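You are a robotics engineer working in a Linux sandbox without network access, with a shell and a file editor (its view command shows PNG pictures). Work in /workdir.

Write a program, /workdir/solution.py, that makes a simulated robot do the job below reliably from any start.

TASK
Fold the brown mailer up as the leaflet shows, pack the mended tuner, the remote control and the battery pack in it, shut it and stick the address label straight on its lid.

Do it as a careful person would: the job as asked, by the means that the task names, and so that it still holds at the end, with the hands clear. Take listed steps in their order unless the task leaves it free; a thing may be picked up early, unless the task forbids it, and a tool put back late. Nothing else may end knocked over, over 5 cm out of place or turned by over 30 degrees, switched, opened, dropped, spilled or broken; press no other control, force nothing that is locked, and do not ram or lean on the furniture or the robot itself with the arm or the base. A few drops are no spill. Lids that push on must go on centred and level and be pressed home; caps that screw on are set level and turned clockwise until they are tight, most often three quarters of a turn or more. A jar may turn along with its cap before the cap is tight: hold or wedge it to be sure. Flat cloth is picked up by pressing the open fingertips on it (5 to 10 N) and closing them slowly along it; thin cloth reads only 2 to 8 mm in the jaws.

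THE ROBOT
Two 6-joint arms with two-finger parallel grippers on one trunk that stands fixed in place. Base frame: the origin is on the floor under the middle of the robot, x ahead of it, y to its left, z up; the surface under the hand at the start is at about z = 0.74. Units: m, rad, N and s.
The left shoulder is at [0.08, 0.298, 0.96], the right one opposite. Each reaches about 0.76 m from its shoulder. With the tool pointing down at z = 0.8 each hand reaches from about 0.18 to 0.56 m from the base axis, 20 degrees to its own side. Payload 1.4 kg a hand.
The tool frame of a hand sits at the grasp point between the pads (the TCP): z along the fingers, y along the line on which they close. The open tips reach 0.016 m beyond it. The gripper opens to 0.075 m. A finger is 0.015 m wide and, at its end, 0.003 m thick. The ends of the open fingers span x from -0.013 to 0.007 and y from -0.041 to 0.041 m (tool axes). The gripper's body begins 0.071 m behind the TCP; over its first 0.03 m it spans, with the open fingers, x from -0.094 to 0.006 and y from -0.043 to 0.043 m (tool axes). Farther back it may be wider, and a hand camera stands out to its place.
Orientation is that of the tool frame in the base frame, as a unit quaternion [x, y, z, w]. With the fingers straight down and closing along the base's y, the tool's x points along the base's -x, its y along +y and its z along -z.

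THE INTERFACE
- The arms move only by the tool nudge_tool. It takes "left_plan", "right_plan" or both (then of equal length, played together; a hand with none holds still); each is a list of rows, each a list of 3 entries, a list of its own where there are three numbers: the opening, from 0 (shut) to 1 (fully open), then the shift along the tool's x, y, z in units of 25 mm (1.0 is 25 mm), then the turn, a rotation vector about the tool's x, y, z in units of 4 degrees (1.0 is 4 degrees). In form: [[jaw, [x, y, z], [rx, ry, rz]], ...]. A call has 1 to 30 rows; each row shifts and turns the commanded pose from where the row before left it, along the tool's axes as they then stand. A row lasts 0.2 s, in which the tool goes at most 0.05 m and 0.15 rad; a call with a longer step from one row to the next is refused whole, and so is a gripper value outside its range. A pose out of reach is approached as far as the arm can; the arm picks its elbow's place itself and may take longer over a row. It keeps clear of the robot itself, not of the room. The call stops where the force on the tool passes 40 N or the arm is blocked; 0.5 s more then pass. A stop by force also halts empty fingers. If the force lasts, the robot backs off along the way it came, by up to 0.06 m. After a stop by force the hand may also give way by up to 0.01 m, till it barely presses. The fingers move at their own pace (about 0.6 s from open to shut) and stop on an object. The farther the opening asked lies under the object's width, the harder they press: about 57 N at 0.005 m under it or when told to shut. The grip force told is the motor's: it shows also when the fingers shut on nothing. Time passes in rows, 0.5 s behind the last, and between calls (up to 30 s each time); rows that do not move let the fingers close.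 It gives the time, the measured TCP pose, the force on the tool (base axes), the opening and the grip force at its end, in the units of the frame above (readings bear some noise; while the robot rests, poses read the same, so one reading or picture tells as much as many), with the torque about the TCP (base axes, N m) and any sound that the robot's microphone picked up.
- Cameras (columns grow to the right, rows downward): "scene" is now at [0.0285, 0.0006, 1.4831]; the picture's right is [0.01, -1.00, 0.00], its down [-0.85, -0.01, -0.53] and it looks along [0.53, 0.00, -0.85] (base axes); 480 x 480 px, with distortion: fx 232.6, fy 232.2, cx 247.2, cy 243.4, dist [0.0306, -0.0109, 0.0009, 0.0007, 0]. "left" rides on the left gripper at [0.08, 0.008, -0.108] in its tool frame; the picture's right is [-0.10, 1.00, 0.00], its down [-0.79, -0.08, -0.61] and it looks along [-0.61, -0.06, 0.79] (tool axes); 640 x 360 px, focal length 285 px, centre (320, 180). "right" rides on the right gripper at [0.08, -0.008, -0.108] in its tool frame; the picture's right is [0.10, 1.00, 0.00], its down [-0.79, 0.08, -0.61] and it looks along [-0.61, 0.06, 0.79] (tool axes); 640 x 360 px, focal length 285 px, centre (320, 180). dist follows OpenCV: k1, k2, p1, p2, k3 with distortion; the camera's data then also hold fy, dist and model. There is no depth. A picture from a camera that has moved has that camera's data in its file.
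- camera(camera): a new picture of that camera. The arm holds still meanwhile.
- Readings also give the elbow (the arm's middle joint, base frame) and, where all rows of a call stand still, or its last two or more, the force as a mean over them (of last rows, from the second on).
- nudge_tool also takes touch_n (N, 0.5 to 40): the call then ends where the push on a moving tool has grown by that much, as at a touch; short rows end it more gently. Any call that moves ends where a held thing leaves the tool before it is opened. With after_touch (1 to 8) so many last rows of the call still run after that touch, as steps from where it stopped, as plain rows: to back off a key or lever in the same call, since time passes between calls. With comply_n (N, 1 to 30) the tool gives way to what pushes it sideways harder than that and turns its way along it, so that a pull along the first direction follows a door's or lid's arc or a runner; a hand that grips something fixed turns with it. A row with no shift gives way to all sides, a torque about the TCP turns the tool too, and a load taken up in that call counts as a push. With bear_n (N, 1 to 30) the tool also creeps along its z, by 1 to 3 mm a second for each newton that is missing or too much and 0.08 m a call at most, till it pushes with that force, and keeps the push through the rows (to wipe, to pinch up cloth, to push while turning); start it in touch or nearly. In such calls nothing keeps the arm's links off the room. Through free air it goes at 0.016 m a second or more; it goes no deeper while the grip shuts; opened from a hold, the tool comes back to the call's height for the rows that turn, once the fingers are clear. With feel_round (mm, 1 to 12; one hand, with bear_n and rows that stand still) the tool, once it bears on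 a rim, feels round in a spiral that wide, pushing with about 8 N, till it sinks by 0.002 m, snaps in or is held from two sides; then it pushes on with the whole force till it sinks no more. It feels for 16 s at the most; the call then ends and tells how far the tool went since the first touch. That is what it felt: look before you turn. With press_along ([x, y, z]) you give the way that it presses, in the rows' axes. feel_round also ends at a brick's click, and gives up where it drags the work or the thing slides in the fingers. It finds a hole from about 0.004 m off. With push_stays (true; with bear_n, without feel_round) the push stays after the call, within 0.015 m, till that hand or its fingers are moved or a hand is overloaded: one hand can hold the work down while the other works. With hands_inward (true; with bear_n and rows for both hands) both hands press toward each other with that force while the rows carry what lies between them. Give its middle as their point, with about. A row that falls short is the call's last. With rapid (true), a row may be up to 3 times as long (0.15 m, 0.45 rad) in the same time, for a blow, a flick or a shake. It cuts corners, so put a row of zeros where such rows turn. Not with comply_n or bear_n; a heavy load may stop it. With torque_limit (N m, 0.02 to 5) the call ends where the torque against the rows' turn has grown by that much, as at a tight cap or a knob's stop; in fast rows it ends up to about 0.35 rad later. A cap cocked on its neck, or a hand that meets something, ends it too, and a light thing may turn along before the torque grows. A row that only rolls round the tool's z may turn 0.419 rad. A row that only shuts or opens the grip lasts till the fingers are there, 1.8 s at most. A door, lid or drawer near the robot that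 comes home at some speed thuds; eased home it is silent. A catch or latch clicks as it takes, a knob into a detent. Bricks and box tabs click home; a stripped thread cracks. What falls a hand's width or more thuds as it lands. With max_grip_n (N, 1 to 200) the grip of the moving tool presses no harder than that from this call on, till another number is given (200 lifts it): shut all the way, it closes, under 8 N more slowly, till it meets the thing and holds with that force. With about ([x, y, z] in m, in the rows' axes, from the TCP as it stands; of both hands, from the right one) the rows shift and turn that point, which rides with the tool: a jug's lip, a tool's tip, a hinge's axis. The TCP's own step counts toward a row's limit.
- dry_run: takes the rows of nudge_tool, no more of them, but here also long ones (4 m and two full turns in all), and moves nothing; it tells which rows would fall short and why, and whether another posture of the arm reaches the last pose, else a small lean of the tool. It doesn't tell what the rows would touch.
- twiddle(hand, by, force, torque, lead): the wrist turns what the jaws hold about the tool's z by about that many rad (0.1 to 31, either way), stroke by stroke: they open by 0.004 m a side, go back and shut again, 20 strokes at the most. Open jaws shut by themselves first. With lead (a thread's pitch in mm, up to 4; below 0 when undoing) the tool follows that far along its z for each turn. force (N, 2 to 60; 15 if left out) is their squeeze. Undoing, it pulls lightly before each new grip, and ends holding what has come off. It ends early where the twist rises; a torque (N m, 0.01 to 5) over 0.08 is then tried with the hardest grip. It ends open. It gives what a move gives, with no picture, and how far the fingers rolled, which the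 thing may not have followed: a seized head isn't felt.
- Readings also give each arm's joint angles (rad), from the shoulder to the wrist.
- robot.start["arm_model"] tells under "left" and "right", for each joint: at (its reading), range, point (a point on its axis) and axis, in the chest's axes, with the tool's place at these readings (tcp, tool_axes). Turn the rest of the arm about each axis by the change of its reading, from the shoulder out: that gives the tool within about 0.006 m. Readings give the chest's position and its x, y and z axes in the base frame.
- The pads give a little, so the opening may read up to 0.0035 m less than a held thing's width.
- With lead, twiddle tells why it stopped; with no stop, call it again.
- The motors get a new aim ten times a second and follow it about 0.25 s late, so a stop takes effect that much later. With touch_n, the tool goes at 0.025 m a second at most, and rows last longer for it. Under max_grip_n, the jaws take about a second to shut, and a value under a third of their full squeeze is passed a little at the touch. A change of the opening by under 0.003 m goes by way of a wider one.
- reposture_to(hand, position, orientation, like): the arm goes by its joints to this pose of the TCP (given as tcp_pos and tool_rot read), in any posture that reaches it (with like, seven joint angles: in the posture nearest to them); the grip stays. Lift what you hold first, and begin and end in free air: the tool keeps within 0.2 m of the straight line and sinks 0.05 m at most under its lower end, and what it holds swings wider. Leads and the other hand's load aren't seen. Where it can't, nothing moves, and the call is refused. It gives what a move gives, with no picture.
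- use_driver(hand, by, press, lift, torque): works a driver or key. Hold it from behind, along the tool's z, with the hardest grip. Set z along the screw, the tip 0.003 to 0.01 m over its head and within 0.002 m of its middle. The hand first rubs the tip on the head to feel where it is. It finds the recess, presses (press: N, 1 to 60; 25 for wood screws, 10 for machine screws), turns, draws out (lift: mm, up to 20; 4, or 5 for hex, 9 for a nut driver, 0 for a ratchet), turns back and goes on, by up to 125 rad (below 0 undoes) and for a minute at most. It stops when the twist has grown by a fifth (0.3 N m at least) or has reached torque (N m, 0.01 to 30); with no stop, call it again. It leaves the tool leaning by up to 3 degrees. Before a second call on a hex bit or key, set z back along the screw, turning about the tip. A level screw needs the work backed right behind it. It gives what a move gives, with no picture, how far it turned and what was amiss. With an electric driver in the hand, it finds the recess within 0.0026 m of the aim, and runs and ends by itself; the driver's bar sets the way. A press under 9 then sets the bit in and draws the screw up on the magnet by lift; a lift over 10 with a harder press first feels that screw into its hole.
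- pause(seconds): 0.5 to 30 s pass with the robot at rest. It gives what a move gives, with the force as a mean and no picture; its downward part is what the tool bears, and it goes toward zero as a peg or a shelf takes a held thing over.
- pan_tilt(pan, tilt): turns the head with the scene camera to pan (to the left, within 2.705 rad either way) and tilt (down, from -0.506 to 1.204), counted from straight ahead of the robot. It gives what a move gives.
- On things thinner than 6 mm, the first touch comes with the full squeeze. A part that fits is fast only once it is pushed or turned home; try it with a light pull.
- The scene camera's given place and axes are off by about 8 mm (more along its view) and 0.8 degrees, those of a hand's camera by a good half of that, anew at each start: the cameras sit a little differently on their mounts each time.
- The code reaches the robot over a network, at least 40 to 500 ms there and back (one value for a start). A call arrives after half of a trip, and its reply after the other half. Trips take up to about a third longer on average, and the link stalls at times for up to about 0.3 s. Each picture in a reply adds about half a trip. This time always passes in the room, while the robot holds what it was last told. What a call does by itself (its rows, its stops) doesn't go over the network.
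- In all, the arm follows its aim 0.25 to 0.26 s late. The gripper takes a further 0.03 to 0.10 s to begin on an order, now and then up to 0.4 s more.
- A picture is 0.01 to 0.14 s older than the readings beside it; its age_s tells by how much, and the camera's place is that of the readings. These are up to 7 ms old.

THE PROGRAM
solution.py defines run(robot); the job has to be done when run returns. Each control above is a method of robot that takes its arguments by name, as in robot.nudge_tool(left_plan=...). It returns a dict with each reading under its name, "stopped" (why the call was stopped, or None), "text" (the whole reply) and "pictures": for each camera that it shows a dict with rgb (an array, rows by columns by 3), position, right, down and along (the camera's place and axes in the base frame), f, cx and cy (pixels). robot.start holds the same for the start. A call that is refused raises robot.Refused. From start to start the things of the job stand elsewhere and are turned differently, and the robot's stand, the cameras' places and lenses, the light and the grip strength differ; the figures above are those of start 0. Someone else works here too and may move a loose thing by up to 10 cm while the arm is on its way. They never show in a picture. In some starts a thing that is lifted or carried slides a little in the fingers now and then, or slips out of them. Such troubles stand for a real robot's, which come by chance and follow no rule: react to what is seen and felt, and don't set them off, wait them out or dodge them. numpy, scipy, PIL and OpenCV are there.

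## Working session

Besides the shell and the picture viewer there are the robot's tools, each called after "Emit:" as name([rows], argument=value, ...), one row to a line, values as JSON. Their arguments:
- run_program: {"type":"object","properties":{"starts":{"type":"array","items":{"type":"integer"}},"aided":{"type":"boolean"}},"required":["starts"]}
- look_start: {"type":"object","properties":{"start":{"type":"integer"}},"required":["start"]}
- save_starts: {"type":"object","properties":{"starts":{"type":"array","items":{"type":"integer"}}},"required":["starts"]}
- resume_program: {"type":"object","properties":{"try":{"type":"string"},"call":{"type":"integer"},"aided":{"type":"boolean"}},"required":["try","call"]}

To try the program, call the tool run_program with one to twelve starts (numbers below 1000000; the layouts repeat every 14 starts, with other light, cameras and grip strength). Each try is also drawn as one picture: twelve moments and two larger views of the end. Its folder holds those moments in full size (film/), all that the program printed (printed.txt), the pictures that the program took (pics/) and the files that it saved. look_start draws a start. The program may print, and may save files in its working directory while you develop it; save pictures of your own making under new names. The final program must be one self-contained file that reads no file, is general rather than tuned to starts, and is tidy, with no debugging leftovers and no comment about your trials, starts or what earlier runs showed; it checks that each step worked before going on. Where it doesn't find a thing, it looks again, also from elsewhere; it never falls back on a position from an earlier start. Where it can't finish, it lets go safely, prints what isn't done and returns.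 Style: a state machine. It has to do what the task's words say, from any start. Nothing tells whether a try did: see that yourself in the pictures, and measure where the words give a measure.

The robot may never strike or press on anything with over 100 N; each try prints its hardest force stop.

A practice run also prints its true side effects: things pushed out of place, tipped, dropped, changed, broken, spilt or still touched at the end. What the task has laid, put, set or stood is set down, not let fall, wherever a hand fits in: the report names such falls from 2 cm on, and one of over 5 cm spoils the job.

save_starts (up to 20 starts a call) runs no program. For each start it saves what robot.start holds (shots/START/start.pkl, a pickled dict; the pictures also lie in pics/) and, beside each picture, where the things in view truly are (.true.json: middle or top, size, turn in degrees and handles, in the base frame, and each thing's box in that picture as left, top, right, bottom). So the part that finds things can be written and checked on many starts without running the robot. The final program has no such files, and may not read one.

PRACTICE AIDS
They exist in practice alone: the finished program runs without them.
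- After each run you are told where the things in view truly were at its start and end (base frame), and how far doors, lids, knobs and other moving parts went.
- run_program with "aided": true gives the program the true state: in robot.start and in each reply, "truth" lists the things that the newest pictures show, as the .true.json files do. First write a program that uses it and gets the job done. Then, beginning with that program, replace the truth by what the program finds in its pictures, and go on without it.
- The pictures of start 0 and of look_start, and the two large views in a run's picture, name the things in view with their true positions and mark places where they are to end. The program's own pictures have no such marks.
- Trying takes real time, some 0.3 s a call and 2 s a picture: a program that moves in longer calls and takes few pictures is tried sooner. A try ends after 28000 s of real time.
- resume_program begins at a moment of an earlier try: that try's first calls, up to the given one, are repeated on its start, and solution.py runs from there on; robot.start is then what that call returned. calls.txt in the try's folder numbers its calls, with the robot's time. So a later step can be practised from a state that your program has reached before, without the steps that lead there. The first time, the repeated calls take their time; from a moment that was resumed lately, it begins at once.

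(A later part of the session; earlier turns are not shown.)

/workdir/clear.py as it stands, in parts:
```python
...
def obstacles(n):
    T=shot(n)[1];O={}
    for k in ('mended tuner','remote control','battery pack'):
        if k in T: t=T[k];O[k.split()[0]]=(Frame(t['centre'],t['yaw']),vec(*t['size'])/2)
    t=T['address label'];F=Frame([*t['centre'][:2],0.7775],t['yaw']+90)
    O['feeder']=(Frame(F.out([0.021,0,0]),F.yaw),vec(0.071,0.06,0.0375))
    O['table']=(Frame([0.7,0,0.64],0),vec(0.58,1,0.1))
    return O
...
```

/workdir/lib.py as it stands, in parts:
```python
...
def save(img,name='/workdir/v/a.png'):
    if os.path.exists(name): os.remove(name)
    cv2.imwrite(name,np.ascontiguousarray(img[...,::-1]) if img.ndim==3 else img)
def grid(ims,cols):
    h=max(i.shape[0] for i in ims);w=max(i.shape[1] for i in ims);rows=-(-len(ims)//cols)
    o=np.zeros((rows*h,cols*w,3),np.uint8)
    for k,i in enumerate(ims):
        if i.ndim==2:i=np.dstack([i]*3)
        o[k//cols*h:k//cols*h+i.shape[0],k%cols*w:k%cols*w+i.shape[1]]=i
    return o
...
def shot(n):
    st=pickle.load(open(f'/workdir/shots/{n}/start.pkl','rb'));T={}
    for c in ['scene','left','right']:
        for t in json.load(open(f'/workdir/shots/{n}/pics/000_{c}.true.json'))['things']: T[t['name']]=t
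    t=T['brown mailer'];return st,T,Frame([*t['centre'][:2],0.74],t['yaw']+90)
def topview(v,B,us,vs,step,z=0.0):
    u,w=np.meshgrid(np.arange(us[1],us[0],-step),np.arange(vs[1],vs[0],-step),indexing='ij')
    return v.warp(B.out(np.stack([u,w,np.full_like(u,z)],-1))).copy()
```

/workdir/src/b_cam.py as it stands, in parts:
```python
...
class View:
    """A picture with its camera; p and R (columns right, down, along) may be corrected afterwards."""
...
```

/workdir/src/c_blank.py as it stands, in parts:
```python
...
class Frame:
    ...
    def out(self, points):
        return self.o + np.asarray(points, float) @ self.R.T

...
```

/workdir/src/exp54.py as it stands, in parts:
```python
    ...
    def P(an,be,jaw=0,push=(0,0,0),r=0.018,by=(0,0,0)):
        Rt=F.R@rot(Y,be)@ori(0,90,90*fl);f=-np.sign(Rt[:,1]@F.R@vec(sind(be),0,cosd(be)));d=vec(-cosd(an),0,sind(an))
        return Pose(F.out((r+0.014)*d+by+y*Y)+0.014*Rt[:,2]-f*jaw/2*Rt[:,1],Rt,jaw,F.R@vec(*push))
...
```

```bash
cd /workdir; for e in 32 33 36 37; do echo "#### $e"; cat src/exp$e.py; done; for r in 053 054 057 058; do echo "## $r"; cat runs/${r}_start12/log.txt | sed -E 's/r\(-?[0-9]+,-?[0-9]+,-?[0-9]+\)F/F/g' | cut -c1-200 | tail -24; done; cat mock.py; cat clear.py
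```

```text
#### 32
def side(s,lean,pitch): return rot(X,-s*lean)@ori(0,pitch)
def ear(j,A,t,ph,r=0.044,load=1.0,wall=90):
    s=A.side;name='front' if t<0 else 'back'
    Rp,sh=placement((name+' ear',s),{name:wall,(name+' ear',s):ph})
    p=Rp@vec(t*(0.1 if t<0 else 0.09),s*(0.1005+r),-0.005)+sh
    Rt=ori(-s*np.interp(ph,(90,165),(80,100)),48) if t<0 else side(s,np.interp(ph,(0,90,115,150),(62,68,68,50)),np.interp(ph,(30,110,150),(0,30,50)))
    return j.at(p,Rt,0,load*crease_moment(max(ph,0),0.067)/r*Rp[:,2])
def run(robot):
    j=resume(robot,'050_start12',137)
    L,R=j.left,j.right;retrack(j)
    def P(jaw,down=0,up=0): return j.at((0.016,0.1005,0.014+up),side(1,0,38),jaw,(0,0,-down))
    j.move({L:P(0.03,0,0.004)},{L:P(0.007,0,0.004)},rest=3,speed=0.03);j.move({L:P(0.007,8)},speed=0.025);show(j,f'palm {L.width}')
    j.move({R:R.goal.but(jaw=0.04)},rest=4,max_grip_n=200)
    j.move({R:R.goal.but((0,-0.03,0.06))},{R:j.at((-0.02,-0.2,0.08),side(-1,55,10))},{R:ear(j,R,1,-20,0.09,0,70)},{R:ear(j,R,1,-30,0.035,0,70)},speed=0.15);retrack(j);show(j,'behind')
    j.move({R:j.at((0.068,-0.105,0.035),side(-1,70,0),0,(-2,0,0))},speed=0.04);show(j,'pushed')
    j.move({L:P(0,8)},rest=3,max_grip_n=200);show(j,f'clamp {L.width}')
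    j.move({R:ear(j,R,1,-20,load=0)});retrack(j)
    for phs in ((0,30,60,90),(115,135,150),(165,),(178,)):
        j.move(*[{R:ear(j,R,1,ph)} for ph in phs],speed=0.06);show(j,f'ear{phs[-1]}')
    j.move(*[{R:ear(j,R,1,ph,load=l)} for ph,l in ((150,0.6),(120,0.3),(90,0),(70,0))],{R:j.at((0,-0.19,0.05),side(-1,60,15))},{R:ear(j,R,-1,-15,0.09,0)},{R:ear(j,R,-1,-25,load=0)});retrack(j);show(j,'ready')
    for phs in ((0,30,60,90),(115,135,150),(165,),(178,)):
        j.move(*[{R:ear(j,R,-1,ph)} for ph in phs],speed=0.06);show(j,f'ear{phs[-1]}')
    j.move(*[{R:ear(j,R,-1,ph,load=l)} for ph,l in ((150,0.6),(120,0.3),(90,0),(60,0))],{R:j.at((0,-0.19,0.05),ori(80,48))});j.look();show(j,'done');j.look(R)
#### 33
def side(s,lean,pitch): return rot(X,-s*lean)@ori(0,pitch)
def ear(j,A,t,ph,r=0.044,load=1.0,wall=90):
    s=A.side;name='front' if t<0 else 'back'
    Rp,sh=placement((name+' ear',s),{name:wall,(name+' ear',s):ph})
    p=Rp@vec(t*(0.1 if t<0 else 0.09),s*(0.1005+r),-0.005)+sh
    Rt=ori(-s*np.interp(ph,(90,165),(80,100)),48) if t<0 else side(s,np.interp(ph,(0,90,115,150),(62,68,68,50)),np.interp(ph,(30,110,150),(0,30,50)))
    return j.at(p,Rt,0,load*crease_moment(max(ph,0),0.067)/r*Rp[:,2])


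def run(robot):
    j=resume(robot,'053_start12',159)
    L,R=j.left,j.right;retrack(j);s=-1
    def P(down,roll=0): return j.at(vec(0.012,0.103,0)+rot(X,-roll)@vec(0,-0.0025,0.012),rot(X,-1.15*roll)@side(1,0,38),0,(0,0,-down))
    def roll(al,be,a,b,push=(0,2,-2),top=95):
        f={('outer',s):al,('top',s):min(be,top),('inner',s):max(be-top,0)}
        Lp=folded(('inner',s),f,(-0.01,s*(0.1833+b),-0.0015));Tp=folded(('outer',s),f,(-0.01,s*(0.1766-a),0))
        d=Tp-Lp;lean=np.degrees(np.arctan2(-d[2],s*d[1]))
        return j.at((Lp+Tp)/2,side(s,lean,22),np.linalg.norm(d),push)
    def single(al,lean,r):
        f={('outer',s):al}
        return j.at(folded(('outer',s),f,(-0.01,s*(0.103+r),-0.004)),side(s,lean,22),0,0.14/r*placement(('outer',s),f)[0][:,2])

    j.move({L:P(9),R:j.at((0.09,-0.1,0.12),side(-1,75,0))},{R:j.at((0.09,-0.19,0.12),side(-1,75,0))},{R:j.at((0.03,-0.266,0.1),side(-1,28,20))},speed=0.15);retrack(j)
    j.move({L:P(9,14)},speed=0.05);show(j,'leaned')
    j.move({R:j.at((0.03,-0.266,0.055),side(-1,28,20))},speed=0.05);j.move({R:j.at((0.02,-0.225,0.05),side(-1,40,22))},speed=0.05);show(j,'under')
    j.move({L:P(9,10),R:j.at((0.0,-0.185,0.042),side(-1,58,22))},speed=0.05);show(j,'10')
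    j.move({L:P(9),R:single(42,68,0.065)},speed=0.05);retrack(j);show(j,'42')
    j.move({L:P(9),R:single(58,68,0.06)},{R:single(75,70,0.056)},speed=0.05);show(j,'75')
    j.move({R:roll(90,40,0.02,0.036)},speed=0.04);show(j,'40');retrack(j)
    for k in ((90,70,0.02,0.042),(90,95,0.022,0.045),(90,120,0.026,0.048),(90,150,0.035,0.048),(90,180,0.045,0.045)):
        j.move({R:roll(*k)},speed=0.04,max_grip_n=40);show(j,f'{k[:2]} w{R.width}')
    j.move({R:R.goal.but(jaw=0)},rest=3);show(j,f'shut {R.width}')
    j.move({R:R.goal.but(jaw=0.04)},rest=4,max_grip_n=200);show(j,f'open {R.width}');j.look()
#### 36
def run(robot):
    j=resume(robot,'055_start12',180)
    A,H=j.left,j.right;retrack(j);s=1
    j.move({H:by_wall(j,H,jaw=0.03)},speed=0.06)
    j.move({H:by_wall(j,H)},rest=3,max_grip_n=200)
    j.move({H:by_wall(j,H,12),A:A.goal.but(jaw=0.03)},rest=3);show(j,'open')
    j.move({A:astride(j,A,jaw=0.03,up=0.095)},speed=0.1)
    j.move({A:j.at((-0.02,s*0.19,0.085),sideways(s,45,20))},{A:j.at((0.0,s*0.19,0.05),sideways(s,60,15))},{A:ear(j,A,1,40,0.06,0)},speed=0.15);retrack(j);show(j,'ready')
    j.move(*[{A:ear(j,A,1,ph)} for ph in (60,90,115,135,150,170)],speed=0.06);show(j,'back ear')
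    j.move(*[{A:ear(j,A,1,ph,load=l)} for ph,l in ((150,0.6),(120,0.3),(90,0),(60,0))],{A:j.at((0,s*0.15,0.04),sideways(s,55,15))},{A:ear(j,A,-1,40,load=0)});retrack(j);show(j,'ready')
    j.move(*[{A:ear(j,A,-1,ph)} for ph in (60,90,115,135,150,165,178)],speed=0.06);show(j,'front ear')
    j.move(*[{A:ear(j,A,-1,ph,load=l)} for ph,l in ((150,0.6),(120,0.3),(90,0),(60,0))],{A:j.at((0,s*0.16,0.08),sideways(s,40,15))},{A:j.at((0.03,s*0.266,0.1),sideways(s,28,20))});retrack(j);show(j,'done')
    j.move({H:by_wall(j,H,4,14)},speed=0.05);show(j,'leaned')
    j.move({A:j.at((0.03,s*0.266,0.055),sideways(s,28,20))},{A:j.at((0.02,s*0.225,0.05),sideways(s,40,22))},speed=0.05)
    j.move({H:by_wall(j,H,4,10),A:j.at((0.0,s*0.185,0.042),sideways(s,58,22))},speed=0.05)
    j.move({H:by_wall(j,H,12),A:single(j,s,42,68,0.065)},speed=0.05);retrack(j);show(j,'42')
    j.move({A:single(j,s,58,68,0.06)},{A:single(j,s,75,70,0.056)},{A:single(j,s,88,70,0.056)},speed=0.05);show(j,'88')
    j.move({A:single(j,s,55,70,0.06).but()},{A:lead(j,s,52,0,0.035,72,0.06)},speed=0.06,rest=2);show(j,'slid');retrack(j)
    j.move(*[{A:lead(j,s,*k)} for k in ((70,0,0.036,72,0.06,1),(90,0,0.036,72,0.06,2),(90,35,0.038,68,0.06,3))],speed=0.05);show(j,'35')
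    j.move({A:lead(j,s,90,70,0.042,45,0.06,3)},speed=0.05);show(j,'70')
    for k in ((90,95,0.022,0.045),(90,120,0.026,0.048),(90,150,0.035,0.048),(90,180,0.045,0.045)):
        j.move({A:roll(j,s,*k,push=(0,0,-2))},speed=0.04,max_grip_n=40);show(j,f'{k[:2]} w{A.width}')
    j.move({A:A.goal.but(jaw=0)},rest=3);show(j,f'shut {A.width}')
    if A.width<0.007 and not hasattr(robot,'adopt'): return
    j.move({A:A.goal.but(jaw=0.03)},rest=3,max_grip_n=200);retrack(j)
    j.move({A:astride(j,A,jaw=0.03,up=0.015)},speed=0.05)
    for d in (4,10,18):
        j.move({A:astride(j,A,d,jaw=0.03)},speed=0.025);show(j,f'{d}')
    j.move({A:astride(j,A,jaw=0.035),H:by_wall(j,H,jaw=0.035)},rest=3)
    j.move({a:astride(j,a,jaw=0.035,up=0.11) for a in (A,H)},speed=0.08);j.look();show(j,'off')
#### 37
def run(robot):
    j=resume(robot,'057_start12',204)
    A,H=j.left,j.right;retrack(j);s=1
    j.move({A:A.goal.but(jaw=0.011)},rest=3,max_grip_n=200);show(j,f'loose {A.width}')
    j.move({A:astride(j,A,jaw=0.011,up=0.02).but(0.012*j.box.R[:,0])},speed=0.05);show(j,'slid')
    for d in (0,4,10):
        j.move({A:astride(j,A,jaw=0.011).but(0.012*j.box.R[:,0],push=-d*Z)},speed=0.025);show(j,f'{d}')
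    j.move({A:A.goal.but(jaw=0,push=-10*Z)},rest=3);show(j,f'shut {A.width}')
    j.move({A:astride(j,A,jaw=0.035,up=0.02),H:by_wall(j,H,jaw=0.035)},rest=3);show(j,'open')
    j.move({a:j.at((0.0,a.side*0.1,0.1),ori(0,38),0.035) for a in (A,H)},speed=0.08);j.look();show(j,'off')
    j.move({a:j.parked(a) for a in (A,H)},speed=0.2);j.look();show(j,'off')
## 053
   !! miss right 0.0059 [-0.04    1.1205  1.0735  0.8485  0.1938  0.0713]
#157 352s loose: box(432,-25,744) y-3 t1 F=90 B=85 Lid=2 lfe=87 lbe=88 rbe=88 lo=2 lw=1 | l(11,99,11)e(-3,-1,-3)F(4,-2,6) r(100,-96,118)e(-0,4,-2)F(6,-3,-2)
#158 354s pushed: box(430,-26,744) y-3 t1 F=89 B=89 Lid=2 lfe=87 lbe=87 rbe=88 lo=2 lw=1 rw=1 | l(11,99,11)e(-3,-1,-3)F(4,-2,6) r(68,-99,115)e(-2,1,-5)F(6,-1,-1)
#159 355s clamp 0.0022: box(431,-26,742) y-3 t0 F=89 B=89 Lid=3 lfe=89 lbe=89 rbe=88 lw=1 rw=1 | l(11,99,11)e(-3,-1,-3)F(4,-1,7) r(69,-99,115)e(-1,1,-5)F(6,-1,-2)
   !! miss right 0.0049 [-0.4415  0.5471  2.015   0.4722  0.5824 -0.1819]
#161 360s lifted: box(429,-24,757) y-2 t4 F=84 B=86 lfe=88 lbe=88 lo=1 lw=1 | l(9,102,24)e(-5,1,-5)F(3,-3,-3) r(-4,-270,78)e(-0,2,-2)F(4,-3,-2)
   !! stopped in row 5 (right hand): the force on the tool passed its limit at 41 N (the readings are from after the stop); the commanded pose is now the measured one
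#163 363s under: box(431,-25,755) y-1 t6 F=49 B=84 lfe=73 lbe=87 lo=2 lt=1 lw=1 | l(9,102,24)e(-5,1,-5)F(-0,-0,-0) r(13,-269,71)e(23,-34,51)F(1,2,4)
   !! stopped in row 4 (right hand): the force on the tool passed its limit at 41 N (the readings are from after the stop); the commanded pose is now the measured one
#165 364s 16: box(434,-21,743) y3 t1 F=49 B=88 lfe=73 lbe=84 lo=1 lt=1 lw=1 | l(15,105,14)e(-7,10,-0)F(-0,0,1) r(-15,-263,67)e(20,-46,39)F(-4,-4,11)
   !! stopped in row 4 (right hand): the force on the tool passed its limit at 40 N (the readings are from after the stop); the commanded pose is now the measured one
#166 366s 75: box(432,-23,741) y4 t0 F=49 B=89 lfe=73 lbe=84 lt=1 lw=1 | l(9,104,12)e(-5,4,-2)F(-0,0,0) r(-11,-260,72)e(-1,-137,18)F(0,1,1)
#167 368s 40: box(432,-23,741) y4 t0 F=48 lfe=73 rfe=96 lbe=83 rbe=88 lt=1 rw=1 | l(9,104,12)e(-5,3,-2)F(-0,-1,0) r(-24,-88,70)e(-14,3,-12)F(2,-1,-3)
#168 370s (90, 70) w0.0609: box(432,-24,741) y4 t0 F=47 lfe=73 rfe=93 lbe=83 rbe=88 lt=1 rw=1 | l(13,106,12)e(-5,3,-2)F(0,-1,-0) r(-25,-77,63)e(-15,4,-12)F(-1,-0,-3)
#169 373s (90, 95) w0.0568: box(432,-23,741) y4 t0 F=47 B=89 lfe=73 rfe=94 lbe=84 rbe=88 lt=1 | l(13,106,12)e(-5,4,-2)F(-1,0,1) r(-25,-73,54)e(-15,5,-10)F(-5,-3,1)
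#170 375s (90, 120) w0.051: box(432,-24,741) y4 t0 F=47 B=89 lfe=73 rfe=95 lbe=83 rbe=88 lt=1 | l(13,105,13)e(-4,3,-1)F(-1,-0,-0) r(-22,-72,41)e(-12,7,-10)F(-4,-3,1)
#171 377s (90, 150) w0.0356: box(432,-24,741) y4 t0 F=47 B=89 lfe=73 rfe=100 lbe=83 rbe=88 lt=1 | l(13,105,13)e(-5,3,-1)F(1,0,1) r(-20,-77,26)e(-10,10,-11)F(-3,-2,1)
#172 378s (90, 180) w0.0117: box(432,-24,741) y4 t0 F=47 B=89 lfe=73 rfe=99 lbe=83 rbe=88 lt=1 | l(13,105,13)e(-5,3,-1)F(-0,-1,1) r(-22,-89,19)e(-12,10,-10)F(3,2,-2)
#173 380s shut 0.0011: box(431,-22,743) y3 t1 F=48 B=89 lfe=73 rfe=94 lbe=84 rbe=88 lt=1 | l(14,105,13)e(-4,3,-1)F(1,-1,1) r(-22,-96,22)e(-12,3,-8)F(4,2,-3)
#174 382s open 0.04: box(431,-22,741) y3 t0 F=48 B=89 lfe=73 rfe=89 lbe=84 rbe=88 lt=1 | l(14,105,13)e(-4,3,-1)F(-0,-1,1) r(-18,-97,24)e(-8,2,-5)F(-0,-0,-1)
## 054
   !! miss right 0.0033 [-0.2522  0.396   1.9484  0.4674  0.9854 -0.0107]
#161 361s leaned: box(432,-20,770) y-2 t16 F=89 B=89 lfe=89 lbe=89 lo=16 lw=1 | l(11,105,11)e(-1,2,-2)F(5,-3,6) r(31,-267,98)e(0,-1,-2)F(4,-3,-2)
#163 364s under: box(433,-20,771) y-2 t16 F=89 B=89 lfe=89 lbe=89 lo=16 | l(10,105,10)e(-2,2,-2)F(5,-1,6) r(18,-225,47)e(-2,-0,-3)F(-0,-1,2)
#164 366s 10: box(428,-18,757) y-4 t9 B=89 lfe=89 lbe=89 rbe=88 lo=9 ro=8 rt=8 ri=8 | l(10,107,11)e(-2,4,-1)F(-3,3,16) r(6,-190,39)e(6,-5,-3)F(1,-5,4)
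#165 368s 42: box(427,-19,741) y-4 t0 B=89 lfe=90 rfe=89 lbe=90 rbe=88 lo=4 ro=38 rt=2 ri=1 | l(12,98,11)e(-2,4,-1)F(-6,6,15) r(5,-168,46)e(9,-6,5)F(2,-6,3)
#166 370s 75: box(422,-12,742) y-5 t0 lfe=91 rfe=89 lbe=91 rbe=88 lo=4 ro=72 rt=1 ri=-3 rw=1 | l(7,103,10)e(-5,3,-2)F(3,-0,6) r(-10,-121,59)e(-0,2,5)F(1,-2,1)
#167 372s 40: box(426,-7,743) y-5 t1 lfe=92 rfe=90 lbe=91 rbe=90 lo=4 ro=90 rt=10 rw=1 | l(9,107,11)e(-3,6,-1)F(2,2,8) r(-12,-105,63)e(-2,-14,-19)F(2,-8,-6)
#168 374s (90, 70) w0.0612: box(428,1,741) y-4 t0 lfe=92 rfe=93 lbe=92 rbe=92 lo=4 ro=90 rt=59 ri=10 rw=1 | l(9,102,10)e(-3,13,-2)F(2,3,9) r(-4,-84,75)e(6,-2,-0)F(0,-2,-1)
#169 377s (90, 95) w0.0568: box(428,1,741) y-4 t0 lfe=92 rfe=90 lbe=92 rbe=90 lo=4 ro=90 rt=83 ri=10 rw=1 | l(9,102,10)e(-3,13,-2)F(3,2,7) r(-6,-71,67)e(4,7,3)F(-2,-3,2)
#170 379s (90, 120) w0.0519: box(428,1,741) y-4 t0 F=89 lfe=92 rfe=90 lbe=92 rbe=90 lo=4 ro=90 rt=100 ri=16 | l(9,102,10)e(-4,13,-2)F(2,2,8) r(-6,-70,54)e(4,9,3)F(-1,-3,3)
#171 381s (90, 150) w0.0352: box(428,1,741) y-4 t0 F=89 lfe=92 rfe=90 lbe=92 rbe=90 lo=4 ro=90 rt=99 ri=52 | l(9,102,10)e(-4,13,-2)F(3,2,7) r(-5,-82,39)e(5,6,2)F(-3,-5,3)
#172 383s (90, 180) w0.0143: box(428,1,741) y-4 t0 F=89 lfe=92 rfe=90 lbe=92 rbe=90 lo=4 ro=90 rt=73 ri=98 | l(9,102,10)e(-3,13,-2)F(4,2,6) r(-5,-87,40)e(5,12,11)F(0,0,6)
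#173 384s shut 0.0088: box(428,1,741) y-4 t0 F=89 lfe=92 rfe=90 lbe=92 rbe=90 lo=4 ro=90 rt=78 ri=102 | l(9,101,10)e(-3,13,-2)F(3,2,7) r(-6,-91,40)e(4,8,10)F(3,3,3)
#174 386s open 0.0398: box(428,1,741) y-4 t0 B=89 lfe=92 rfe=90 lbe=92 rbe=90 lo=4 ro=90 rt=80 ri=100 | l(9,102,10)e(-4,13,-2)F(3,2,8) r(-12,-103,27)e(-2,-4,-3)F(1,-0,1)
## 057
#183 404s open: box(426,-2,742) y-5 t0 F=88 B=89 lfe=83 rfe=90 lo=4 ro=90 rt=92 ri=88 lw=1 rw=-2 | l(16,89,15)e(2,6,3)F(-2,1,-1) r(5,-101,23)e(-5,-2,-5)F(2,1,14)
#185 410s ready: box(426,-2,742) y-4 t0 F=88 B=89 lfe=73 rfe=90 lo=4 ro=90 rt=92 ri=88 lw=1 | l(28,151,23)e(-3,-0,-4)F(-4,-3,2) r(6,-100,23)e(-5,-1,-5)F(2,2,15)
#186 414s back ear: box(426,-2,742) y-4 t0 F=87 B=89 lfe=102 rfe=90 lo=4 ro=90 rt=92 ri=88 lw=1 rw=-2 | l(55,61,30)e(6,2,3)F(-3,2,4) r(6,-101,23)e(-5,-1,-5)F(1,1,14)
#188 422s ready: box(426,-2,742) y-4 t0 F=86 B=89 lfe=73 rfe=90 lo=4 ro=90 rt=92 ri=88 rw=-1 | l(-42,139,37)e(-1,0,-0)F(4,2,-1) r(6,-101,23)e(-5,-1,-5)F(2,1,14)
#189 425s front ear: box(426,-2,741) y-4 t0 F=85 B=89 Lid=1 lfe=172 rfe=90 lo=4 ro=90 rt=92 ri=88 rw=-1 | l(-58,59,35)e(-2,2,-3)F(5,1,-1) r(7,-101,23)e(-4,-1,-5)F(0,1,14)
#191 432s done: box(426,-2,741) y-4 t0 F=85 B=89 Lid=1 rfe=90 ro=90 rt=92 ri=88 lw=1 rw=-1 | l(28,267,96)e(-2,1,-4)F(-4,-2,0) r(6,-101,23)e(-5,-2,-5)F(1,1,14)
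#192 434s leaned: box(423,-7,767) y-4 t15 F=85 B=89 Lid=1 rfe=90 lo=4 ro=90 rt=92 ri=88 rw=-1 | l(30,267,97)e(0,1,-3)F(-3,-2,0) r(7,-107,26)e(-3,-1,-2)F(3,2,0)
#195 440s 42: box(422,-7,741) y-3 t0 F=85 B=89 lfe=90 rfe=90 lo=38 lt=1 li=1 ro=90 rt=93 ri=88 rw=-1 | l(1,166,44)e(5,6,3)F(1,4,3) r(8,-100,23)e(-3,-6,-5)F(-4,-5,13)
#196 443s 88: box(422,-7,741) y-2 t0 F=85 B=89 lfe=90 rfe=90 lo=87 ro=90 rt=93 ri=87 lw=1 | l(-11,110,60)e(-1,-1,3)F(2,1,-3) r(8,-101,23)e(-4,-6,-5)F(-3,-5,13)
#197 445s slid: box(423,-7,741) y-3 t0 F=85 B=89 lfe=90 rfe=90 lo=54 ro=90 rt=93 ri=87 rw=-1 | l(-9,186,61)e(3,0,-1)F(1,-2,-3) r(9,-100,23)e(-3,-6,-5)F(-3,-4,13)
#198 448s 35: box(423,-7,741) y-3 t0 F=85 B=89 lfe=90 rfe=90 lo=90 lt=20 li=13 ro=90 rt=93 ri=87 lw=1 | l(-14,95,84)e(-2,3,-2)F(1,5,-1) r(8,-100,24)e(-3,-6,-4)F(-1,-4,13)
#199 450s 70: box(423,-7,741) y-3 t0 F=85 B=89 lfe=90 rfe=90 lo=90 lt=62 li=12 ro=90 rt=93 ri=87 lw=1 | l(-15,84,69)e(-3,4,-5)F(-1,2,-1) r(7,-99,24)e(-3,-5,-4)F(-3,-4,14)
#200 453s (90, 95) w0.0574: box(423,-7,741) y-3 t0 F=85 B=89 lfe=90 rfe=90 lo=90 lt=92 li=10 ro=90 rt=93 ri=87 lw=1 | l(-13,81,58)e(-3,3,-5)F(-4,2,2) r(7,-100,23)e(-3,-5,-5)F(-2,-4,12)
#201 455s (90, 120) w0.0515: box(423,-7,741) y-3 t0 F=85 B=89 lfe=90 rfe=90 lo=90 lt=94 li=27 ro=90 rt=93 ri=87 lw=1 | l(-11,79,50)e(-1,-0,-1)F(-3,2,3) r(7,-100,23)e(-4,-6,-5)F(-3,-5,13)
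#202 457s (90, 150) w0.0352: box(423,-7,741) y-3 t0 F=85 B=89 lfe=90 rfe=90 lo=90 lt=94 li=62 ro=90 rt=93 ri=87 rw=-1 | l(-11,91,36)e(-1,4,-1)F(-3,4,3) r(7,-100,23)e(-4,-5,-5)F(-3,-4,13)
#203 458s (90, 180) w0.0123: box(423,-7,741) y-3 t0 F=85 B=89 lfe=90 rfe=90 lo=90 lt=69 li=106 ro=90 rt=93 ri=87 lw=1 | l(-11,97,36)e(-1,-2,6)F(1,-2,5) r(7,-100,23)e(-4,-5,-5)F(-3,-3,12)
#204 459s shut 0.0088: box(423,-7,741) y-3 t0 F=85 B=89 lfe=90 rfe=90 lo=90 lt=69 li=111 ro=90 rt=93 ri=87 lw=1 | l(-11,97,36)e(-1,-2,6)F(2,1,2) r(7,-100,23)e(-4,-5,-5)F(-2,-3,13)
#207 464s 4: box(423,-7,741) y-3 t0 F=85 B=89 lfe=90 rfe=90 lo=89 lt=87 li=79 ro=90 rt=93 ri=87 rw=-1 | l(3,93,15)e(-11,-7,3)F(-10,2,16) r(8,-99,24)e(-3,-5,-4)F(-0,-3,12)
#208 466s 10: box(423,-7,741) y-3 t0 F=85 B=89 lfe=90 rfe=90 lo=89 lt=87 li=79 ro=90 rt=93 ri=87 rw=-1 | l(1,93,14)e(-13,-7,2)F(-3,-1,23) r(7,-100,23)e(-4,-5,-5)F(-2,-4,14)
#209 469s 18: box(423,-7,741) y-3 t0 F=85 B=89 lfe=90 rfe=90 lo=89 lt=88 li=78 ro=90 rt=93 ri=87 rw=-1 | l(-6,96,6)e(-20,-4,-6)F(-2,1,28) r(7,-100,23)e(-4,-5,-5)F(-3,-3,14)
#212 474s off: box(376,24,775) y4 t19 F=85 lfe=89 rfe=90 lo=88 lt=71 li=80 ro=90 rt=92 ri=88 rw=-1 | l(-56,102,96)e(-2,2,-2)F(3,-2,-2) r(-54,-100,98)e(-1,-0,-1)F(3,2,-1)
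## 058
#205 461s loose 0.013: box(423,-7,741) y-3 t0 F=85 B=89 lfe=90 rfe=90 lo=90 lt=70 li=105 ro=90 rt=93 ri=87 lw=1 | l(-8,95,37)e(2,-4,7)F(-7,3,6) r(7,-100,23)e(-4,-6,-5)F(-3,-4,12)
#206 463s slid: box(426,-7,741) y-4 t0 F=85 B=89 lfe=90 rfe=90 lo=90 lt=69 li=108 ro=90 rt=93 ri=87 lw=1 | l(3,99,34)e(-11,-1,6)F(-2,-1,4) r(8,-100,23)e(-3,-5,-5)F(-3,-4,13)
   !! stopped in row 2 (left hand): the held thing left the tool; the commanded pose is now the measured one
#207 464s 0: box(427,-7,741) y-4 t0 F=85 B=89 lfe=90 rfe=90 lo=90 lt=69 li=109 ro=90 rt=93 ri=87 lw=1 | l(5,97,35)e(-21,-3,23)F(-1,1,1) r(12,-99,26)e(1,-5,-2)F(-1,-3,4)
#208 465s 4: box(430,-7,742) y-6 t0 F=85 B=89 lfe=90 rfe=90 lo=90 lt=70 li=109 ro=90 rt=93 ri=88 rw=-1 | l(19,97,18)e(-7,-3,6)F(-3,-1,17) r(13,-100,27)e(2,-5,-1)F(1,-1,1)
   !! stopped in row 7 (left hand): the held thing left the tool; the commanded pose is now the measured one
#209 467s 10: box(430,-7,742) y-6 t0 F=85 B=89 lfe=90 rfe=90 lo=90 lt=70 li=109 ro=90 rt=93 ri=88 rw=-1 | l(20,96,19)e(-6,-4,7)F(-2,-1,5) r(13,-100,28)e(2,-5,-0)F(-0,-0,2)
#210 469s shut 0.0086: box(430,-7,742) y-6 t0 F=85 B=88 lfe=90 rfe=90 lo=90 lt=72 li=108 ro=90 rt=92 ri=88 rw=-1 | l(19,98,17)e(-7,-2,5)F(-5,1,22) r(14,-100,28)e(3,-5,-0)F(1,-0,-0)
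   !! heard: click, click
#211 471s open: box(417,-3,741) y-6 t0 F=85 B=88 lfe=90 rfe=90 lo=90 lt=82 li=97 ro=90 rt=91 ri=89 rw=-1 | l(2,99,26)e(1,-1,-1)F(4,-2,-2) r(4,-99,24)e(-6,1,-4)F(2,3,-2)
#213 473s off: box(417,-3,741) y-6 t0 lfe=90 rfe=90 lo=90 lt=82 li=97 ro=90 rt=91 ri=89 lw=1 rw=-1 | l(-1,102,98)e(-1,2,-2)F(-0,1,-2) r(-1,-101,98)e(-1,-1,-2)F(1,-1,-2)
#215 476s off: box(417,-3,741) y-6 t0 lfe=90 rfe=90 lt=82 ro=90 rt=91 ri=89 rw=-1 | l(-179,419,209)e(-2,2,-1)F(-4,-3,-2) r(-128,-421,209)e(-3,0,-1)F(-3,2,-2)
"""Kinematic stand-in for the robot: catches crashes and reach problems offline."""
import sys, pickle, json, runpy, os, numpy as np
from scipy.spatial.transform import Rotation as Rot
sys.path.insert(0,'/workdir/src')
import kin
class Mock:
    class Refused(Exception): pass
    def __init__(s,n):
        s.start=pickle.load(open(f'/workdir/shots/{n}/start.pkl','rb'))
        T={}
        for c in ['scene','left','right']:
            for t in json.load(open(f'/workdir/shots/{n}/pics/000_{c}.true.json'))['things']: T[t['name']]=t
        s.truth=list(T.values()); s.start['truth']=s.truth
        s.K={h:kin.Kin(s.start,h) for h in('left','right')}
        s.q={h:k.q0.copy() for h,k in s.K.items()}; s.qc={h:k.q0.copy() for h,k in s.K.items()}
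        s.c={h:k.fk(k.q0) for h,k in s.K.items()}; s.w={h:0.075 for h in s.K}; s.t=0; s.calls=0
    def adopt(s,j):
        s.j=j;s.truth=[]
        for h,a in j.arms.items():
            s.q[h]=a.q.copy();s.qc[h]=a.q.copy();s.c[h]=(a.sent.p.copy(),a.sent.R.copy())
    def rep(s):
        r={'stopped':None,'text':'t: 0','t':s.t,'truth':s.truth,'pictures':{}}
        for h in s.K:
            r[h+'_joint angles']=list(np.insert(s.q[h],2,0)); r[h+'_gripper_width']=s.w[h]; r[h+'_ft_force']=[0,0,0]; r[h+'_torque']=[0,0,0]; r[h+'_gripper_force']=0
            p,R=s.K[h].fk(s.q[h]); r[h+'_tcp_pos']=list(p); r[h+'_tool_rot']=list(Rot.from_matrix(R).as_quat())
        return r
    def nudge_tool(s,**kw):
        s.calls+=1
        n=max(len(kw.get(h+'_plan',[])) for h in s.K);assert n<=30;worst={}
        for i in range(n):
            for h in s.K:
                if not kw.get(h+'_plan'): continue
                j,d,w=kw[h+'_plan'][i]
                d=np.array(d)*0.025;w=np.radians(np.array(w)*4)
                assert np.linalg.norm(d)<=0.05 and np.linalg.norm(w)<=0.15 and 0<=j<=1
                p,R=s.c[h]; s.c[h]=(p+R@d,R@Rot.from_rotvec(w).as_matrix()); s.w[h]=j*0.075
                s.qc[h],e=s.K[h].ik(*s.c[h],s.qc[h],8)
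                f=np.array([0.005,0.0165+0.016*np.sin(s.qc[h][1]),0.0175,0.015,0.0125,0.0125])
                s.q[h]=np.clip(s.q[h],s.qc[h]-f,s.qc[h]+f)
            for k,v in s.margins(kw,i==n-1).items(): worst[k]=min(v,worst.get(k,1))
        w=' '.join(f'{k}:{v*1000:.0f}' for k,v in worst.items() if v<0.02)
        if w: s.say('   !! margin',w)
        s.t+=0.2*n+0.9
        for h in s.K: s.q[h]=s.j.arms[h].q_goal.copy()
        return s.rep()
    def margins(s,kw,last):
        S={};o={};D=lambda a,b:np.linalg.norm(a[:,None]-b,axis=2).min()
        slab=lambda v:np.hypot(np.maximum(v[:,0]-0.15,0),np.maximum(np.maximum(v[:,2]-0.89,0.81-v[:,2]),0)).min()
        def sk(h,q):
            p,R,pts,_=s.K[h].fk(q,True)
            return (np.vstack([np.linspace(pts[i],pts[i+1],12) for i in (2,3,4)]),np.linspace(pts[5],p,8),(p+R@[0.085,0,-0.119])[None])
        for h in s.K:
            S[h]=sk(h,s.qc[h]);o[h[0]+'body']=min(slab(S[h][0])-0.068,slab(S[h][2])-0.03)
        P=[(S['left'],S['right'])]+[(S[h],sk(k,s.j.arms[k].q_goal)) for h,k in (('left','right'),('right','left')) if kw.get(h+'_plan') and (last or not kw.get(k+'_plan'))]
        o['arms']=min(D(a[0],b[0]) for a,b in P)-0.1;o['hand-arm']=min(min(D(a[0],b[1]),D(a[1],b[0])) for a,b in P)-0.09;o['cam-arm']=min(min(D(a[0],b[2]),D(a[2],b[0])) for a,b in P)-0.06
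        return o
    def pause(s,seconds): s.t+=seconds; return s.rep()
    def reposture_to(s,**k): return s.rep()
    def pan_tilt(s,**k): return s.rep()
    def camera(s,camera): return {'stopped':None,'text':'taken','truth':s.truth,'pictures':{camera:s.start['pictures'][camera]}}
if __name__=='__main__':
    np.seterr(all="ignore")
    os.makedirs('/tmp/mock',exist_ok=True); os.chdir('/tmp/mock')
    m=Mock(int(sys.argv[1])); g={'__name__':'sol'}; exec(compile(open('/workdir/solution.py').read(),'/workdir/solution.py','exec'),g)
    def measure(j):
        t=g['TR']['brown mailer'];j.box=g['Frame']([*t['centre'][:2],.74],t['yaw']+90)
    g['Job'].measure_arms=measure; g['cal_report']=lambda j:0
    m.say=g['print'];init=g['Body'].__init__
    def hook(j,r): m.j=j;init(j,r)
    g['Body'].__init__=hook
    sys.path.insert(0,'/workdir');import clear
    OBS=clear.obstacles(int(sys.argv[1]))
    mv=g['Body'].move;aims=g['Arm'].aims;rec={}
    def aims2(a,poses,lead):
        q=a.q_goal
        for p in poses: q=a.solve(p.p,p.R,q)[0];rec.setdefault(a,[]).append((q,p.jaw))
        return aims(a,poses,lead)
    def move(j,*k,**o):
        rec.clear();r=mv(j,*k,**o);n=max(len(v) for v in rec.values());worst=(99,)
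        for i in sorted(set(list(range(0,n,2))+[n-1])):
            st=[rec[a][i] if a in rec else (a.q_goal,a.goal.jaw) for a in j.arms.values()]
            if np.linalg.norm(np.subtract(*[a.fk(q)[0] for a,(q,w) in zip(j.arms.values(),st)]))>0.4: continue
            c=clear.near(*[{k:v[::2] for k,v in clear.armparts(a,q,w).items()} for a,(q,w) in zip(j.arms.values(),st)],0.025)
            if c: worst=min(worst,c[0]+(f'{i+1}/{n}',))
        if worst[0]<99: m.say('   !! hands',*worst)
        worst=(99,)
        for a,v in rec.items():
            for i in sorted(set(list(range(0,n,3))+[n-1])):
                c=clear.room({k:p[::2] for k,p in clear.armparts(a,*v[i]).items()},OBS)
                if c: worst=min(worst,c[0]+(a.hand[0],f'{i+1}/{n}',))
        if worst[0]<99: m.say('   !! room',*worst)
        return r
    g['Body'].move=move;g['Arm'].aims=aims2
    if 'resume(robot' in open('/workdir/solution.py').read().split('def run(')[-1]: m.start['truth']=[]
    g['run'](m)
    print('time',round(m.t),'calls',m.calls); out=[]
    for l in open('log.txt'):
        if '!!' in l: out.append(l.strip()[3:60].replace('margin ',''))
        elif out: print(l.split(':')[0].strip()[:30],'<-','; '.join(out));out=[]
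    if out: print('end <-','; '.join(out))
"""offline clearance tool"""
from lib import *
from scipy.spatial import cKDTree
def fill(poly,step):
    poly=np.array(poly,float);lo,hi=poly.min(0),poly.max(0)
    g=np.stack(np.meshgrid(np.arange(lo[0],hi[0]+1e-9,step),np.arange(lo[1],hi[1]+1e-9,step)),-1).reshape(-1,2)
    c=(poly*1e4).astype(np.float32)
    g=g[[cv2.pointPolygonTest(c,(float(a*1e4),float(b*1e4)),False)>=0 for a,b in g]]
    e=[np.linspace(a,b,int(np.linalg.norm(b-a)/step*1.5)+2) for a,b in zip(poly,np.roll(poly,-1,0))]
    return np.vstack([g]+e)
def boxpts(lo,hi,step=0.006):
    ax=[np.linspace(a,b,max(2,int((b-a)/step)+1)) for a,b in zip(lo,hi)]
    g=np.stack(np.meshgrid(*ax),-1).reshape(-1,3)
    return g[(np.isclose(g,lo)|np.isclose(g,hi)).any(1)]
def cyl(a,b,r,step=0.007):
    a,b=np.array(a,float),np.array(b,float);w=unit(b-a);e=unit(np.cross(w,[0.3,0.5,0.81]));f=np.cross(w,e)
    t=np.linspace(0,2*np.pi,max(4,int(2*np.pi*r/step)),endpoint=False);ring=np.outer(np.cos(t),e)+np.outer(np.sin(t),f)
    return np.vstack([p+r*ring for p in np.linspace(a,b,int(np.linalg.norm(b-a)/step)+2)]+[p+k*r*ring for p in (a,b) for k in (0.33,0.66)])
_F=fill(np.array([(6,0),(-6,0),(-40,37),(-60,51),(-94,62),(-94,75),(6,75)])/1000,0.003)
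def handparts(jaw):
    o={}
    for s,n in ((1,'f+'),(-1,'f-')):
        o[n]=np.vstack([np.c_[_F[:,0],s*(jaw/2+k*(0.003+0.27*_F[:,1])),-_F[:,1]] for k in (0,0.5,1)])
    o['plate']=boxpts((-0.094,-0.043,-0.1),(0.006,0.043,-0.075))
    o['motor']=cyl((-0.044,0,-0.1),(-0.044,0,-0.215),0.029)
    o['cam']=np.vstack([boxpts((0.07,-0.02,-0.15),(0.102,0.02,-0.118)),cyl((-0.015,0,-0.138),(0.07,0,-0.138),0.004)])
    return o
def armparts(arm,q,jaw):
    p,R,J=arm.true_fk(q);o={k:p+v@R.T for k,v in handparts(jaw).items()}
    Rr,t=np.eye(3),np.zeros(3);pts=[];qq=q+arm.offset
    for i in range(6):
        pt=Rr@arm.points[i]+t;pts.append(pt);Rr=Rr@expm(arm.axes[i]*(qq[i]-arm.q0[i]));t=pt-Rr@arm.points[i]
    w=p+R@vec(-0.044,0,-0.185);a4=J[3:,3];p4=pts[3]+a4*(a4@(w-pts[3]));p3=pts[2]+a4*(a4@(w-pts[2]));d=unit(p4-w)
    o['wrist']=np.vstack([cyl(w+0.03*d,p4,0.03),cyl(p4-0.035*a4,p4+0.035*a4,0.033)]);o['fore']=cyl(p4,p3,0.03,0.012);o['knob']=cyl(w-0.04*J[3:,4],w-0.1*J[3:,4],0.034)
    return o
_P={k:np.c_[f,np.full(len(f),CARD/2)] for k,v in PANELS.items() for f in [fill(v[3][:,:2],0.003)]}
def boxparts(B,folds): return {(k if isinstance(k,str) else k[0]+'+-'[k[1]<0]):B.out(folded(k,folds,v)) for k,v in _P.items()}
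def near(A,Bp,limit):
    out=[]
    for kb,b in Bp.items():
        T=cKDTree(b)
        for ka,a in A.items():
            d=T.query(a,distance_upper_bound=limit)[0].min()
            if d<limit: out.append((round(d*1000),ka,kb))
    return sorted(out)
def report(tag,B,folds,key,limit=0.012,skip=()):
    parts={};s=tag;W=[]
    for arm,pose in key.items():
        q,miss=arm.solve(pose.p,pose.R)
        if miss>0.002:
            for q0 in ([0,.55,1.5,.9,1.57,0],[0,.8,1.7,-.5,1.57,0]):
                q2,m2=arm.solve(pose.p,pose.R,np.array(q0,float))
                if m2<miss-0.001:q,miss=q2,m2;s+=' JUMP'
        arm.q_goal=q;A=parts[arm]=armparts(arm,q,pose.jaw)
        s+=f' | {arm.hand[0]} q{np.degrees(q).round().astype(int)}'+(f' MISS{miss*1000:.0f}' if miss>0.002 else '')
        s+=''.join(f' {a}/{b}:{d}' for d,a,b in near(A,boxparts(B,folds),limit) if not(a[0]=='f' and a!='fore' and b in skip))
        for k,v in A.items():
            z=v[:,2].min()-TABLE
            if z<(0.025 if k not in('f+','f-') else -0.001): s+=f' {k}/table:{z*1000:.0f}'
        w=pose.p+pose.R@vec(-0.044,0,-0.185);c=pose.p+pose.R@vec(0.085,0,-0.135);W.append((w,c))
        if w[0]<0.26: s+=f' wrist@{w[0]*1000:.0f},{w[2]*1000:.0f}'
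        if c[0]<0.21: s+=f' cam@{c[0]*1000:.0f},{c[2]*1000:.0f}'
    if len(parts)==2:
        n=near(*parts.values(),0.03);N=np.linalg.norm
        if N(W[0][0]-W[1][0])<0.19: s+=f' ww{N(W[0][0]-W[1][0])*1000:.0f}'
        cw=min(N(W[0][0]-W[1][1]),N(W[0][1]-W[1][0]))
        if cw<0.13: s+=f' cw{cw*1000:.0f}'
        if n:s+=f' || hands {n[0]}'
    print(s)
def nominal():
    st=pickle.load(open('/workdir/shots/12/start.pkl','rb'));return Arm(st,'left'),Arm(st,'right')
def on(B,panel,folds,p,R,jaw=0.003):
    Rp,t=placement(panel,folds);return Pose(B.out(Rp@vec(*p)+t),B.R@Rp@R,jaw)

def obstacles(n):
    T=shot(n)[1];O={}
    for k in ('mended tuner','remote control','battery pack'):
        if k in T: t=T[k];O[k.split()[0]]=(Frame(t['centre'],t['yaw']),vec(*t['size'])/2)
    t=T['address label'];F=Frame([*t['centre'][:2],0.7775],t['yaw']+90)
    O['feeder']=(Frame(F.out([0.021,0,0]),F.yaw),vec(0.071,0.06,0.0375))
    O['table']=(Frame([0.7,0,0.64],0),vec(0.58,1,0.1))
    return O
def room(parts,O,limit=0.015):
    out=[]
    for kb,(F,h) in O.items():
        for ka,p in parts.items():
            if kb=='table' and ka in('f+','f-'): continue
            d=np.abs(F.into(p))-h;d=(np.linalg.norm(np.maximum(d,0),axis=1)+np.minimum(d.max(1),0)).min()
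            if d<limit: out.append((round(d*1000),ka,kb))
    return sorted(out)
```

```bash
cd /workdir; cat lib.py; ls runs | head -40 | tr '\n' ' '; sed -n '/^def run/,$p' runs/043_start12/solution.py | head -12;  sed -n '/^def run/,$p' runs/050_start12/solution.py | head -8; head -4 runs/050_start12/log.txt | cut -c1-200; sed -n '/^def run/,$p' runs/053_start12/solution.py | grep -B3 -A1 "pushed"
```

```text
"""offline access to the program's code: from lib import *"""
import os,sys
os.makedirs('/tmp/lib',exist_ok=True); _d=os.getcwd(); os.chdir('/tmp/lib')
import glob as _g
_src=''.join(open(f).read() for f in sorted(_g.glob('/workdir/src/[a-z]_*.py'))+['/workdir/src/dev.py'])
exec(compile(_src,'src','exec')); os.chdir(_d); print=_print
def save(img,name='/workdir/v/a.png'):
    if os.path.exists(name): os.remove(name)
    cv2.imwrite(name,np.ascontiguousarray(img[...,::-1]) if img.ndim==3 else img)
def grid(ims,cols):
    h=max(i.shape[0] for i in ims);w=max(i.shape[1] for i in ims);rows=-(-len(ims)//cols)
    o=np.zeros((rows*h,cols*w,3),np.uint8)
    for k,i in enumerate(ims):
        if i.ndim==2:i=np.dstack([i]*3)
        o[k//cols*h:k//cols*h+i.shape[0],k%cols*w:k%cols*w+i.shape[1]]=i
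    return o
import json
def shot(n):
    st=pickle.load(open(f'/workdir/shots/{n}/start.pkl','rb'));T={}
    for c in ['scene','left','right']:
        for t in json.load(open(f'/workdir/shots/{n}/pics/000_{c}.true.json'))['things']: T[t['name']]=t
    t=T['brown mailer'];return st,T,Frame([*t['centre'][:2],0.74],t['yaw']+90)
def topview(v,B,us,vs,step,z=0.0):
    u,w=np.meshgrid(np.arange(us[1],us[0],-step),np.arange(vs[1],vs[0],-step),indexing='ij')
    return v.warp(B.out(np.stack([u,w,np.full_like(u,z)],-1))).copy()
002_start0 003_start7 004_start11 004_start2 005_start3 006_start2 007_start11 008_start11 009_start11 010_start11 011_start1 011_start11 011_start4 012_start1 012_start10 012_start4 013_start12 014_start12 015_start12 016_start12 017_start12 018_start12 019_start12 020_start12 021_start12 022_start12 023_start12 024_start12 025_start12 026_start12 027_start12 028_start12 029_start12 030_start12 031_start12 032_start12 033_start12 034_start12 035_start12 036_start12 def run(robot):
    j=resume(robot,'042_start12',131)
    L,R=j.left,j.right;retrack(j)
    def hold(down,tip=0,roll=0):
        T=rot(X,roll)@rot(Y,tip);h=vec(0.064,-0.103,0)
        return j.at(h+T@(vec(-0.066,-0.036,0.049)-h),T@ori(90,38),0,(1.0,0,-down))
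    j.move({R:hold(8)})
    j.move({L:j.at((0.07,0.185,0.03),side(1,56,5))},{L:ear(j,L,1,76,-28,0.085,0)},{L:ear(j,L,1,76,-30,0.05)});retrack(j);show(j,'ready')
    j.move(*[{L:ear(j,L,1,w,ph)} for w,ph in ((80,0),(82,30),(80,60),(77,90),(75,115))],speed=0.05);show(j,'ear')
    j.move(*[{L:ear(j,L,1,76,ph,load=l)} for ph,l in ((90,0.5),(60,0))],{L:j.at((0.02,0.19,0.04),side(1,60,15))},{L:j.at((-0.02,0.272,0.03),side(1,50,20))});retrack(j)
    j.move({R:hold(1,12,4),L:j.at((-0.02,0.272,0.009),side(1,50,20))},speed=0.05);j.look(L);show(j,'lifted')
    j.move({L:j.at((-0.02,0.23,0.009),side(1,50,20))},speed=0.05);show(j,'under')
def run(robot):
    j=resume(robot,'044_start12',136)
    L,R=j.left,j.right;retrack(j)
    def P(u,z,jaw,push=(0,0,0),v=0.1005): return j.at((u,v,z),side(1,0,40),jaw,push)
    j.move({L:j.at((-0.02,0.22,0.1),side(1,30,30),0.05)},{L:P(0.0,0.1,0.05,v=0.11)},{L:P(0.026,0.024,0.05,v=0.11)});show(j,'over');j.look(R)
    j.move({L:P(0.026,0.024,0.0)},rest=6,max_grip_n=6,speed=0.03);show(j,f'light {L.width}');j.look(R)
    j.move({L:P(0.01,0.008,0.0,(-2,0,-4))},speed=0.03);show(j,f'pulled {L.width}');j.look(R)
    j.move({L:P(0.01,0.008,0.0,(0,0,-6))},rest=4,max_grip_n=200);show(j,f'hard {L.width}')
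#137 302s over: box(438,-23,741) y0 t0 F=90 B=69 lfe=73 lbe=77 lw=1 | l(24,110,19)e(-2,0,-5)r(0,1,-0)F(-3,2,1) r(-63,-35,51)e(3,1,2)r(0,0,0)F(-3,0,10)
#139 304s light 0.0191: box(438,-23,741) y0 t0 F=90 B=69 lfe=76 lbe=78 lw=1 | l(28,103,22)e(2,2,-2)r(0,0,0)F(-2,3,2) r(-62,-34,51)e(4,2,2)r(0,0,0)F(-5,-1,10)
#141 307s pulled 0.0029: box(438,-22,742) y0 t0 F=90 B=76 lfe=89 lbe=90 lw=1 | l(19,100,15)e(9,-1,7)r(-0,-1,0)F(4,-0,13) r(-62,-34,51)e(4,2,2)r(0,0,0)F(-4,-1,10)
#143 309s hard 0.0022: box(438,-22,742) y0 t0 F=90 B=76 lfe=89 lbe=90 lw=1 | l(20,100,15)e(10,-0,7)r(-0,-1,0)F(2,2,15) r(-63,-34,51)e(3,2,2)r(0,0,0)F(-5,-0,10)
    def P(jaw,down=0,up=0,roll=0): return j.at((0.014,0.1005,0.014+up),rot(X,-roll)@side(1,0,38),jaw,(0,0,-down))
    j.move(*[{R:ear(j,R,-1,ph,load=l)} for ph,l in ((150,0.6),(120,0.3),(80,0))],{R:j.at((0,-0.14,0.1),side(-1,40,15))},{R:j.at((0.0,-0.19,0.12),side(-1,70,10))},{R:j.at((0.1,-0.19,0.12),side(-1,75,0))},{R:j.at((0.1,-0.1,0.12),side(-1,75,0))},speed=0.15)
    j.move({L:P(0.008,8)},rest=3);show(j,'loose')
    j.move({R:j.at((0.07,-0.1,0.12),side(-1,75,0),0,(-0.5,0,0))},speed=0.04);show(j,'pushed')
    j.move({L:P(0,8)},rest=3,max_grip_n=200);show(j,f'clamp {L.width}')
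```

```bash
cd /workdir; cat > /tmp/maps.py <<'E'
import sys;sys.path.insert(0,'/workdir')
from clear import *
ims=[];st_=0.0036
for n in range(14):
    st,T,B=shot(n);v=View(st['pictures']['scene']);im=topview(v,Frame([0,0,.74],0),(0.05,0.95),(-0.68,0.62),st_)
    px=lambda P:np.c_[(0.62-P[:,1])/st_,(0.95-P[:,0])/st_].round().astype(np.int32)
    for k,(F,h) in obstacles(n).items():
        if k!='table': cv2.polylines(im,[px(F.out([(a*h[0],b*h[1],0) for a,b in ((1,1),(1,-1),(-1,-1),(-1,1))]))],True,(255,0,0),1)
    for x in (0.2,0.4,0.6,0.8):
        for y in (-0.4,-0.2,0,0.2,0.4): cv2.circle(im,tuple(map(int,px(np.array([[x,y]]))[0])),2 if y==0 else 1,(0,0,255),-1)
    cv2.putText(im,str(n),(3,15),0,0.5,(255,255,0));ims.append(im)
save(grid(ims,4))
E
python3 /tmp/maps.py
```

```text
(no output)
```

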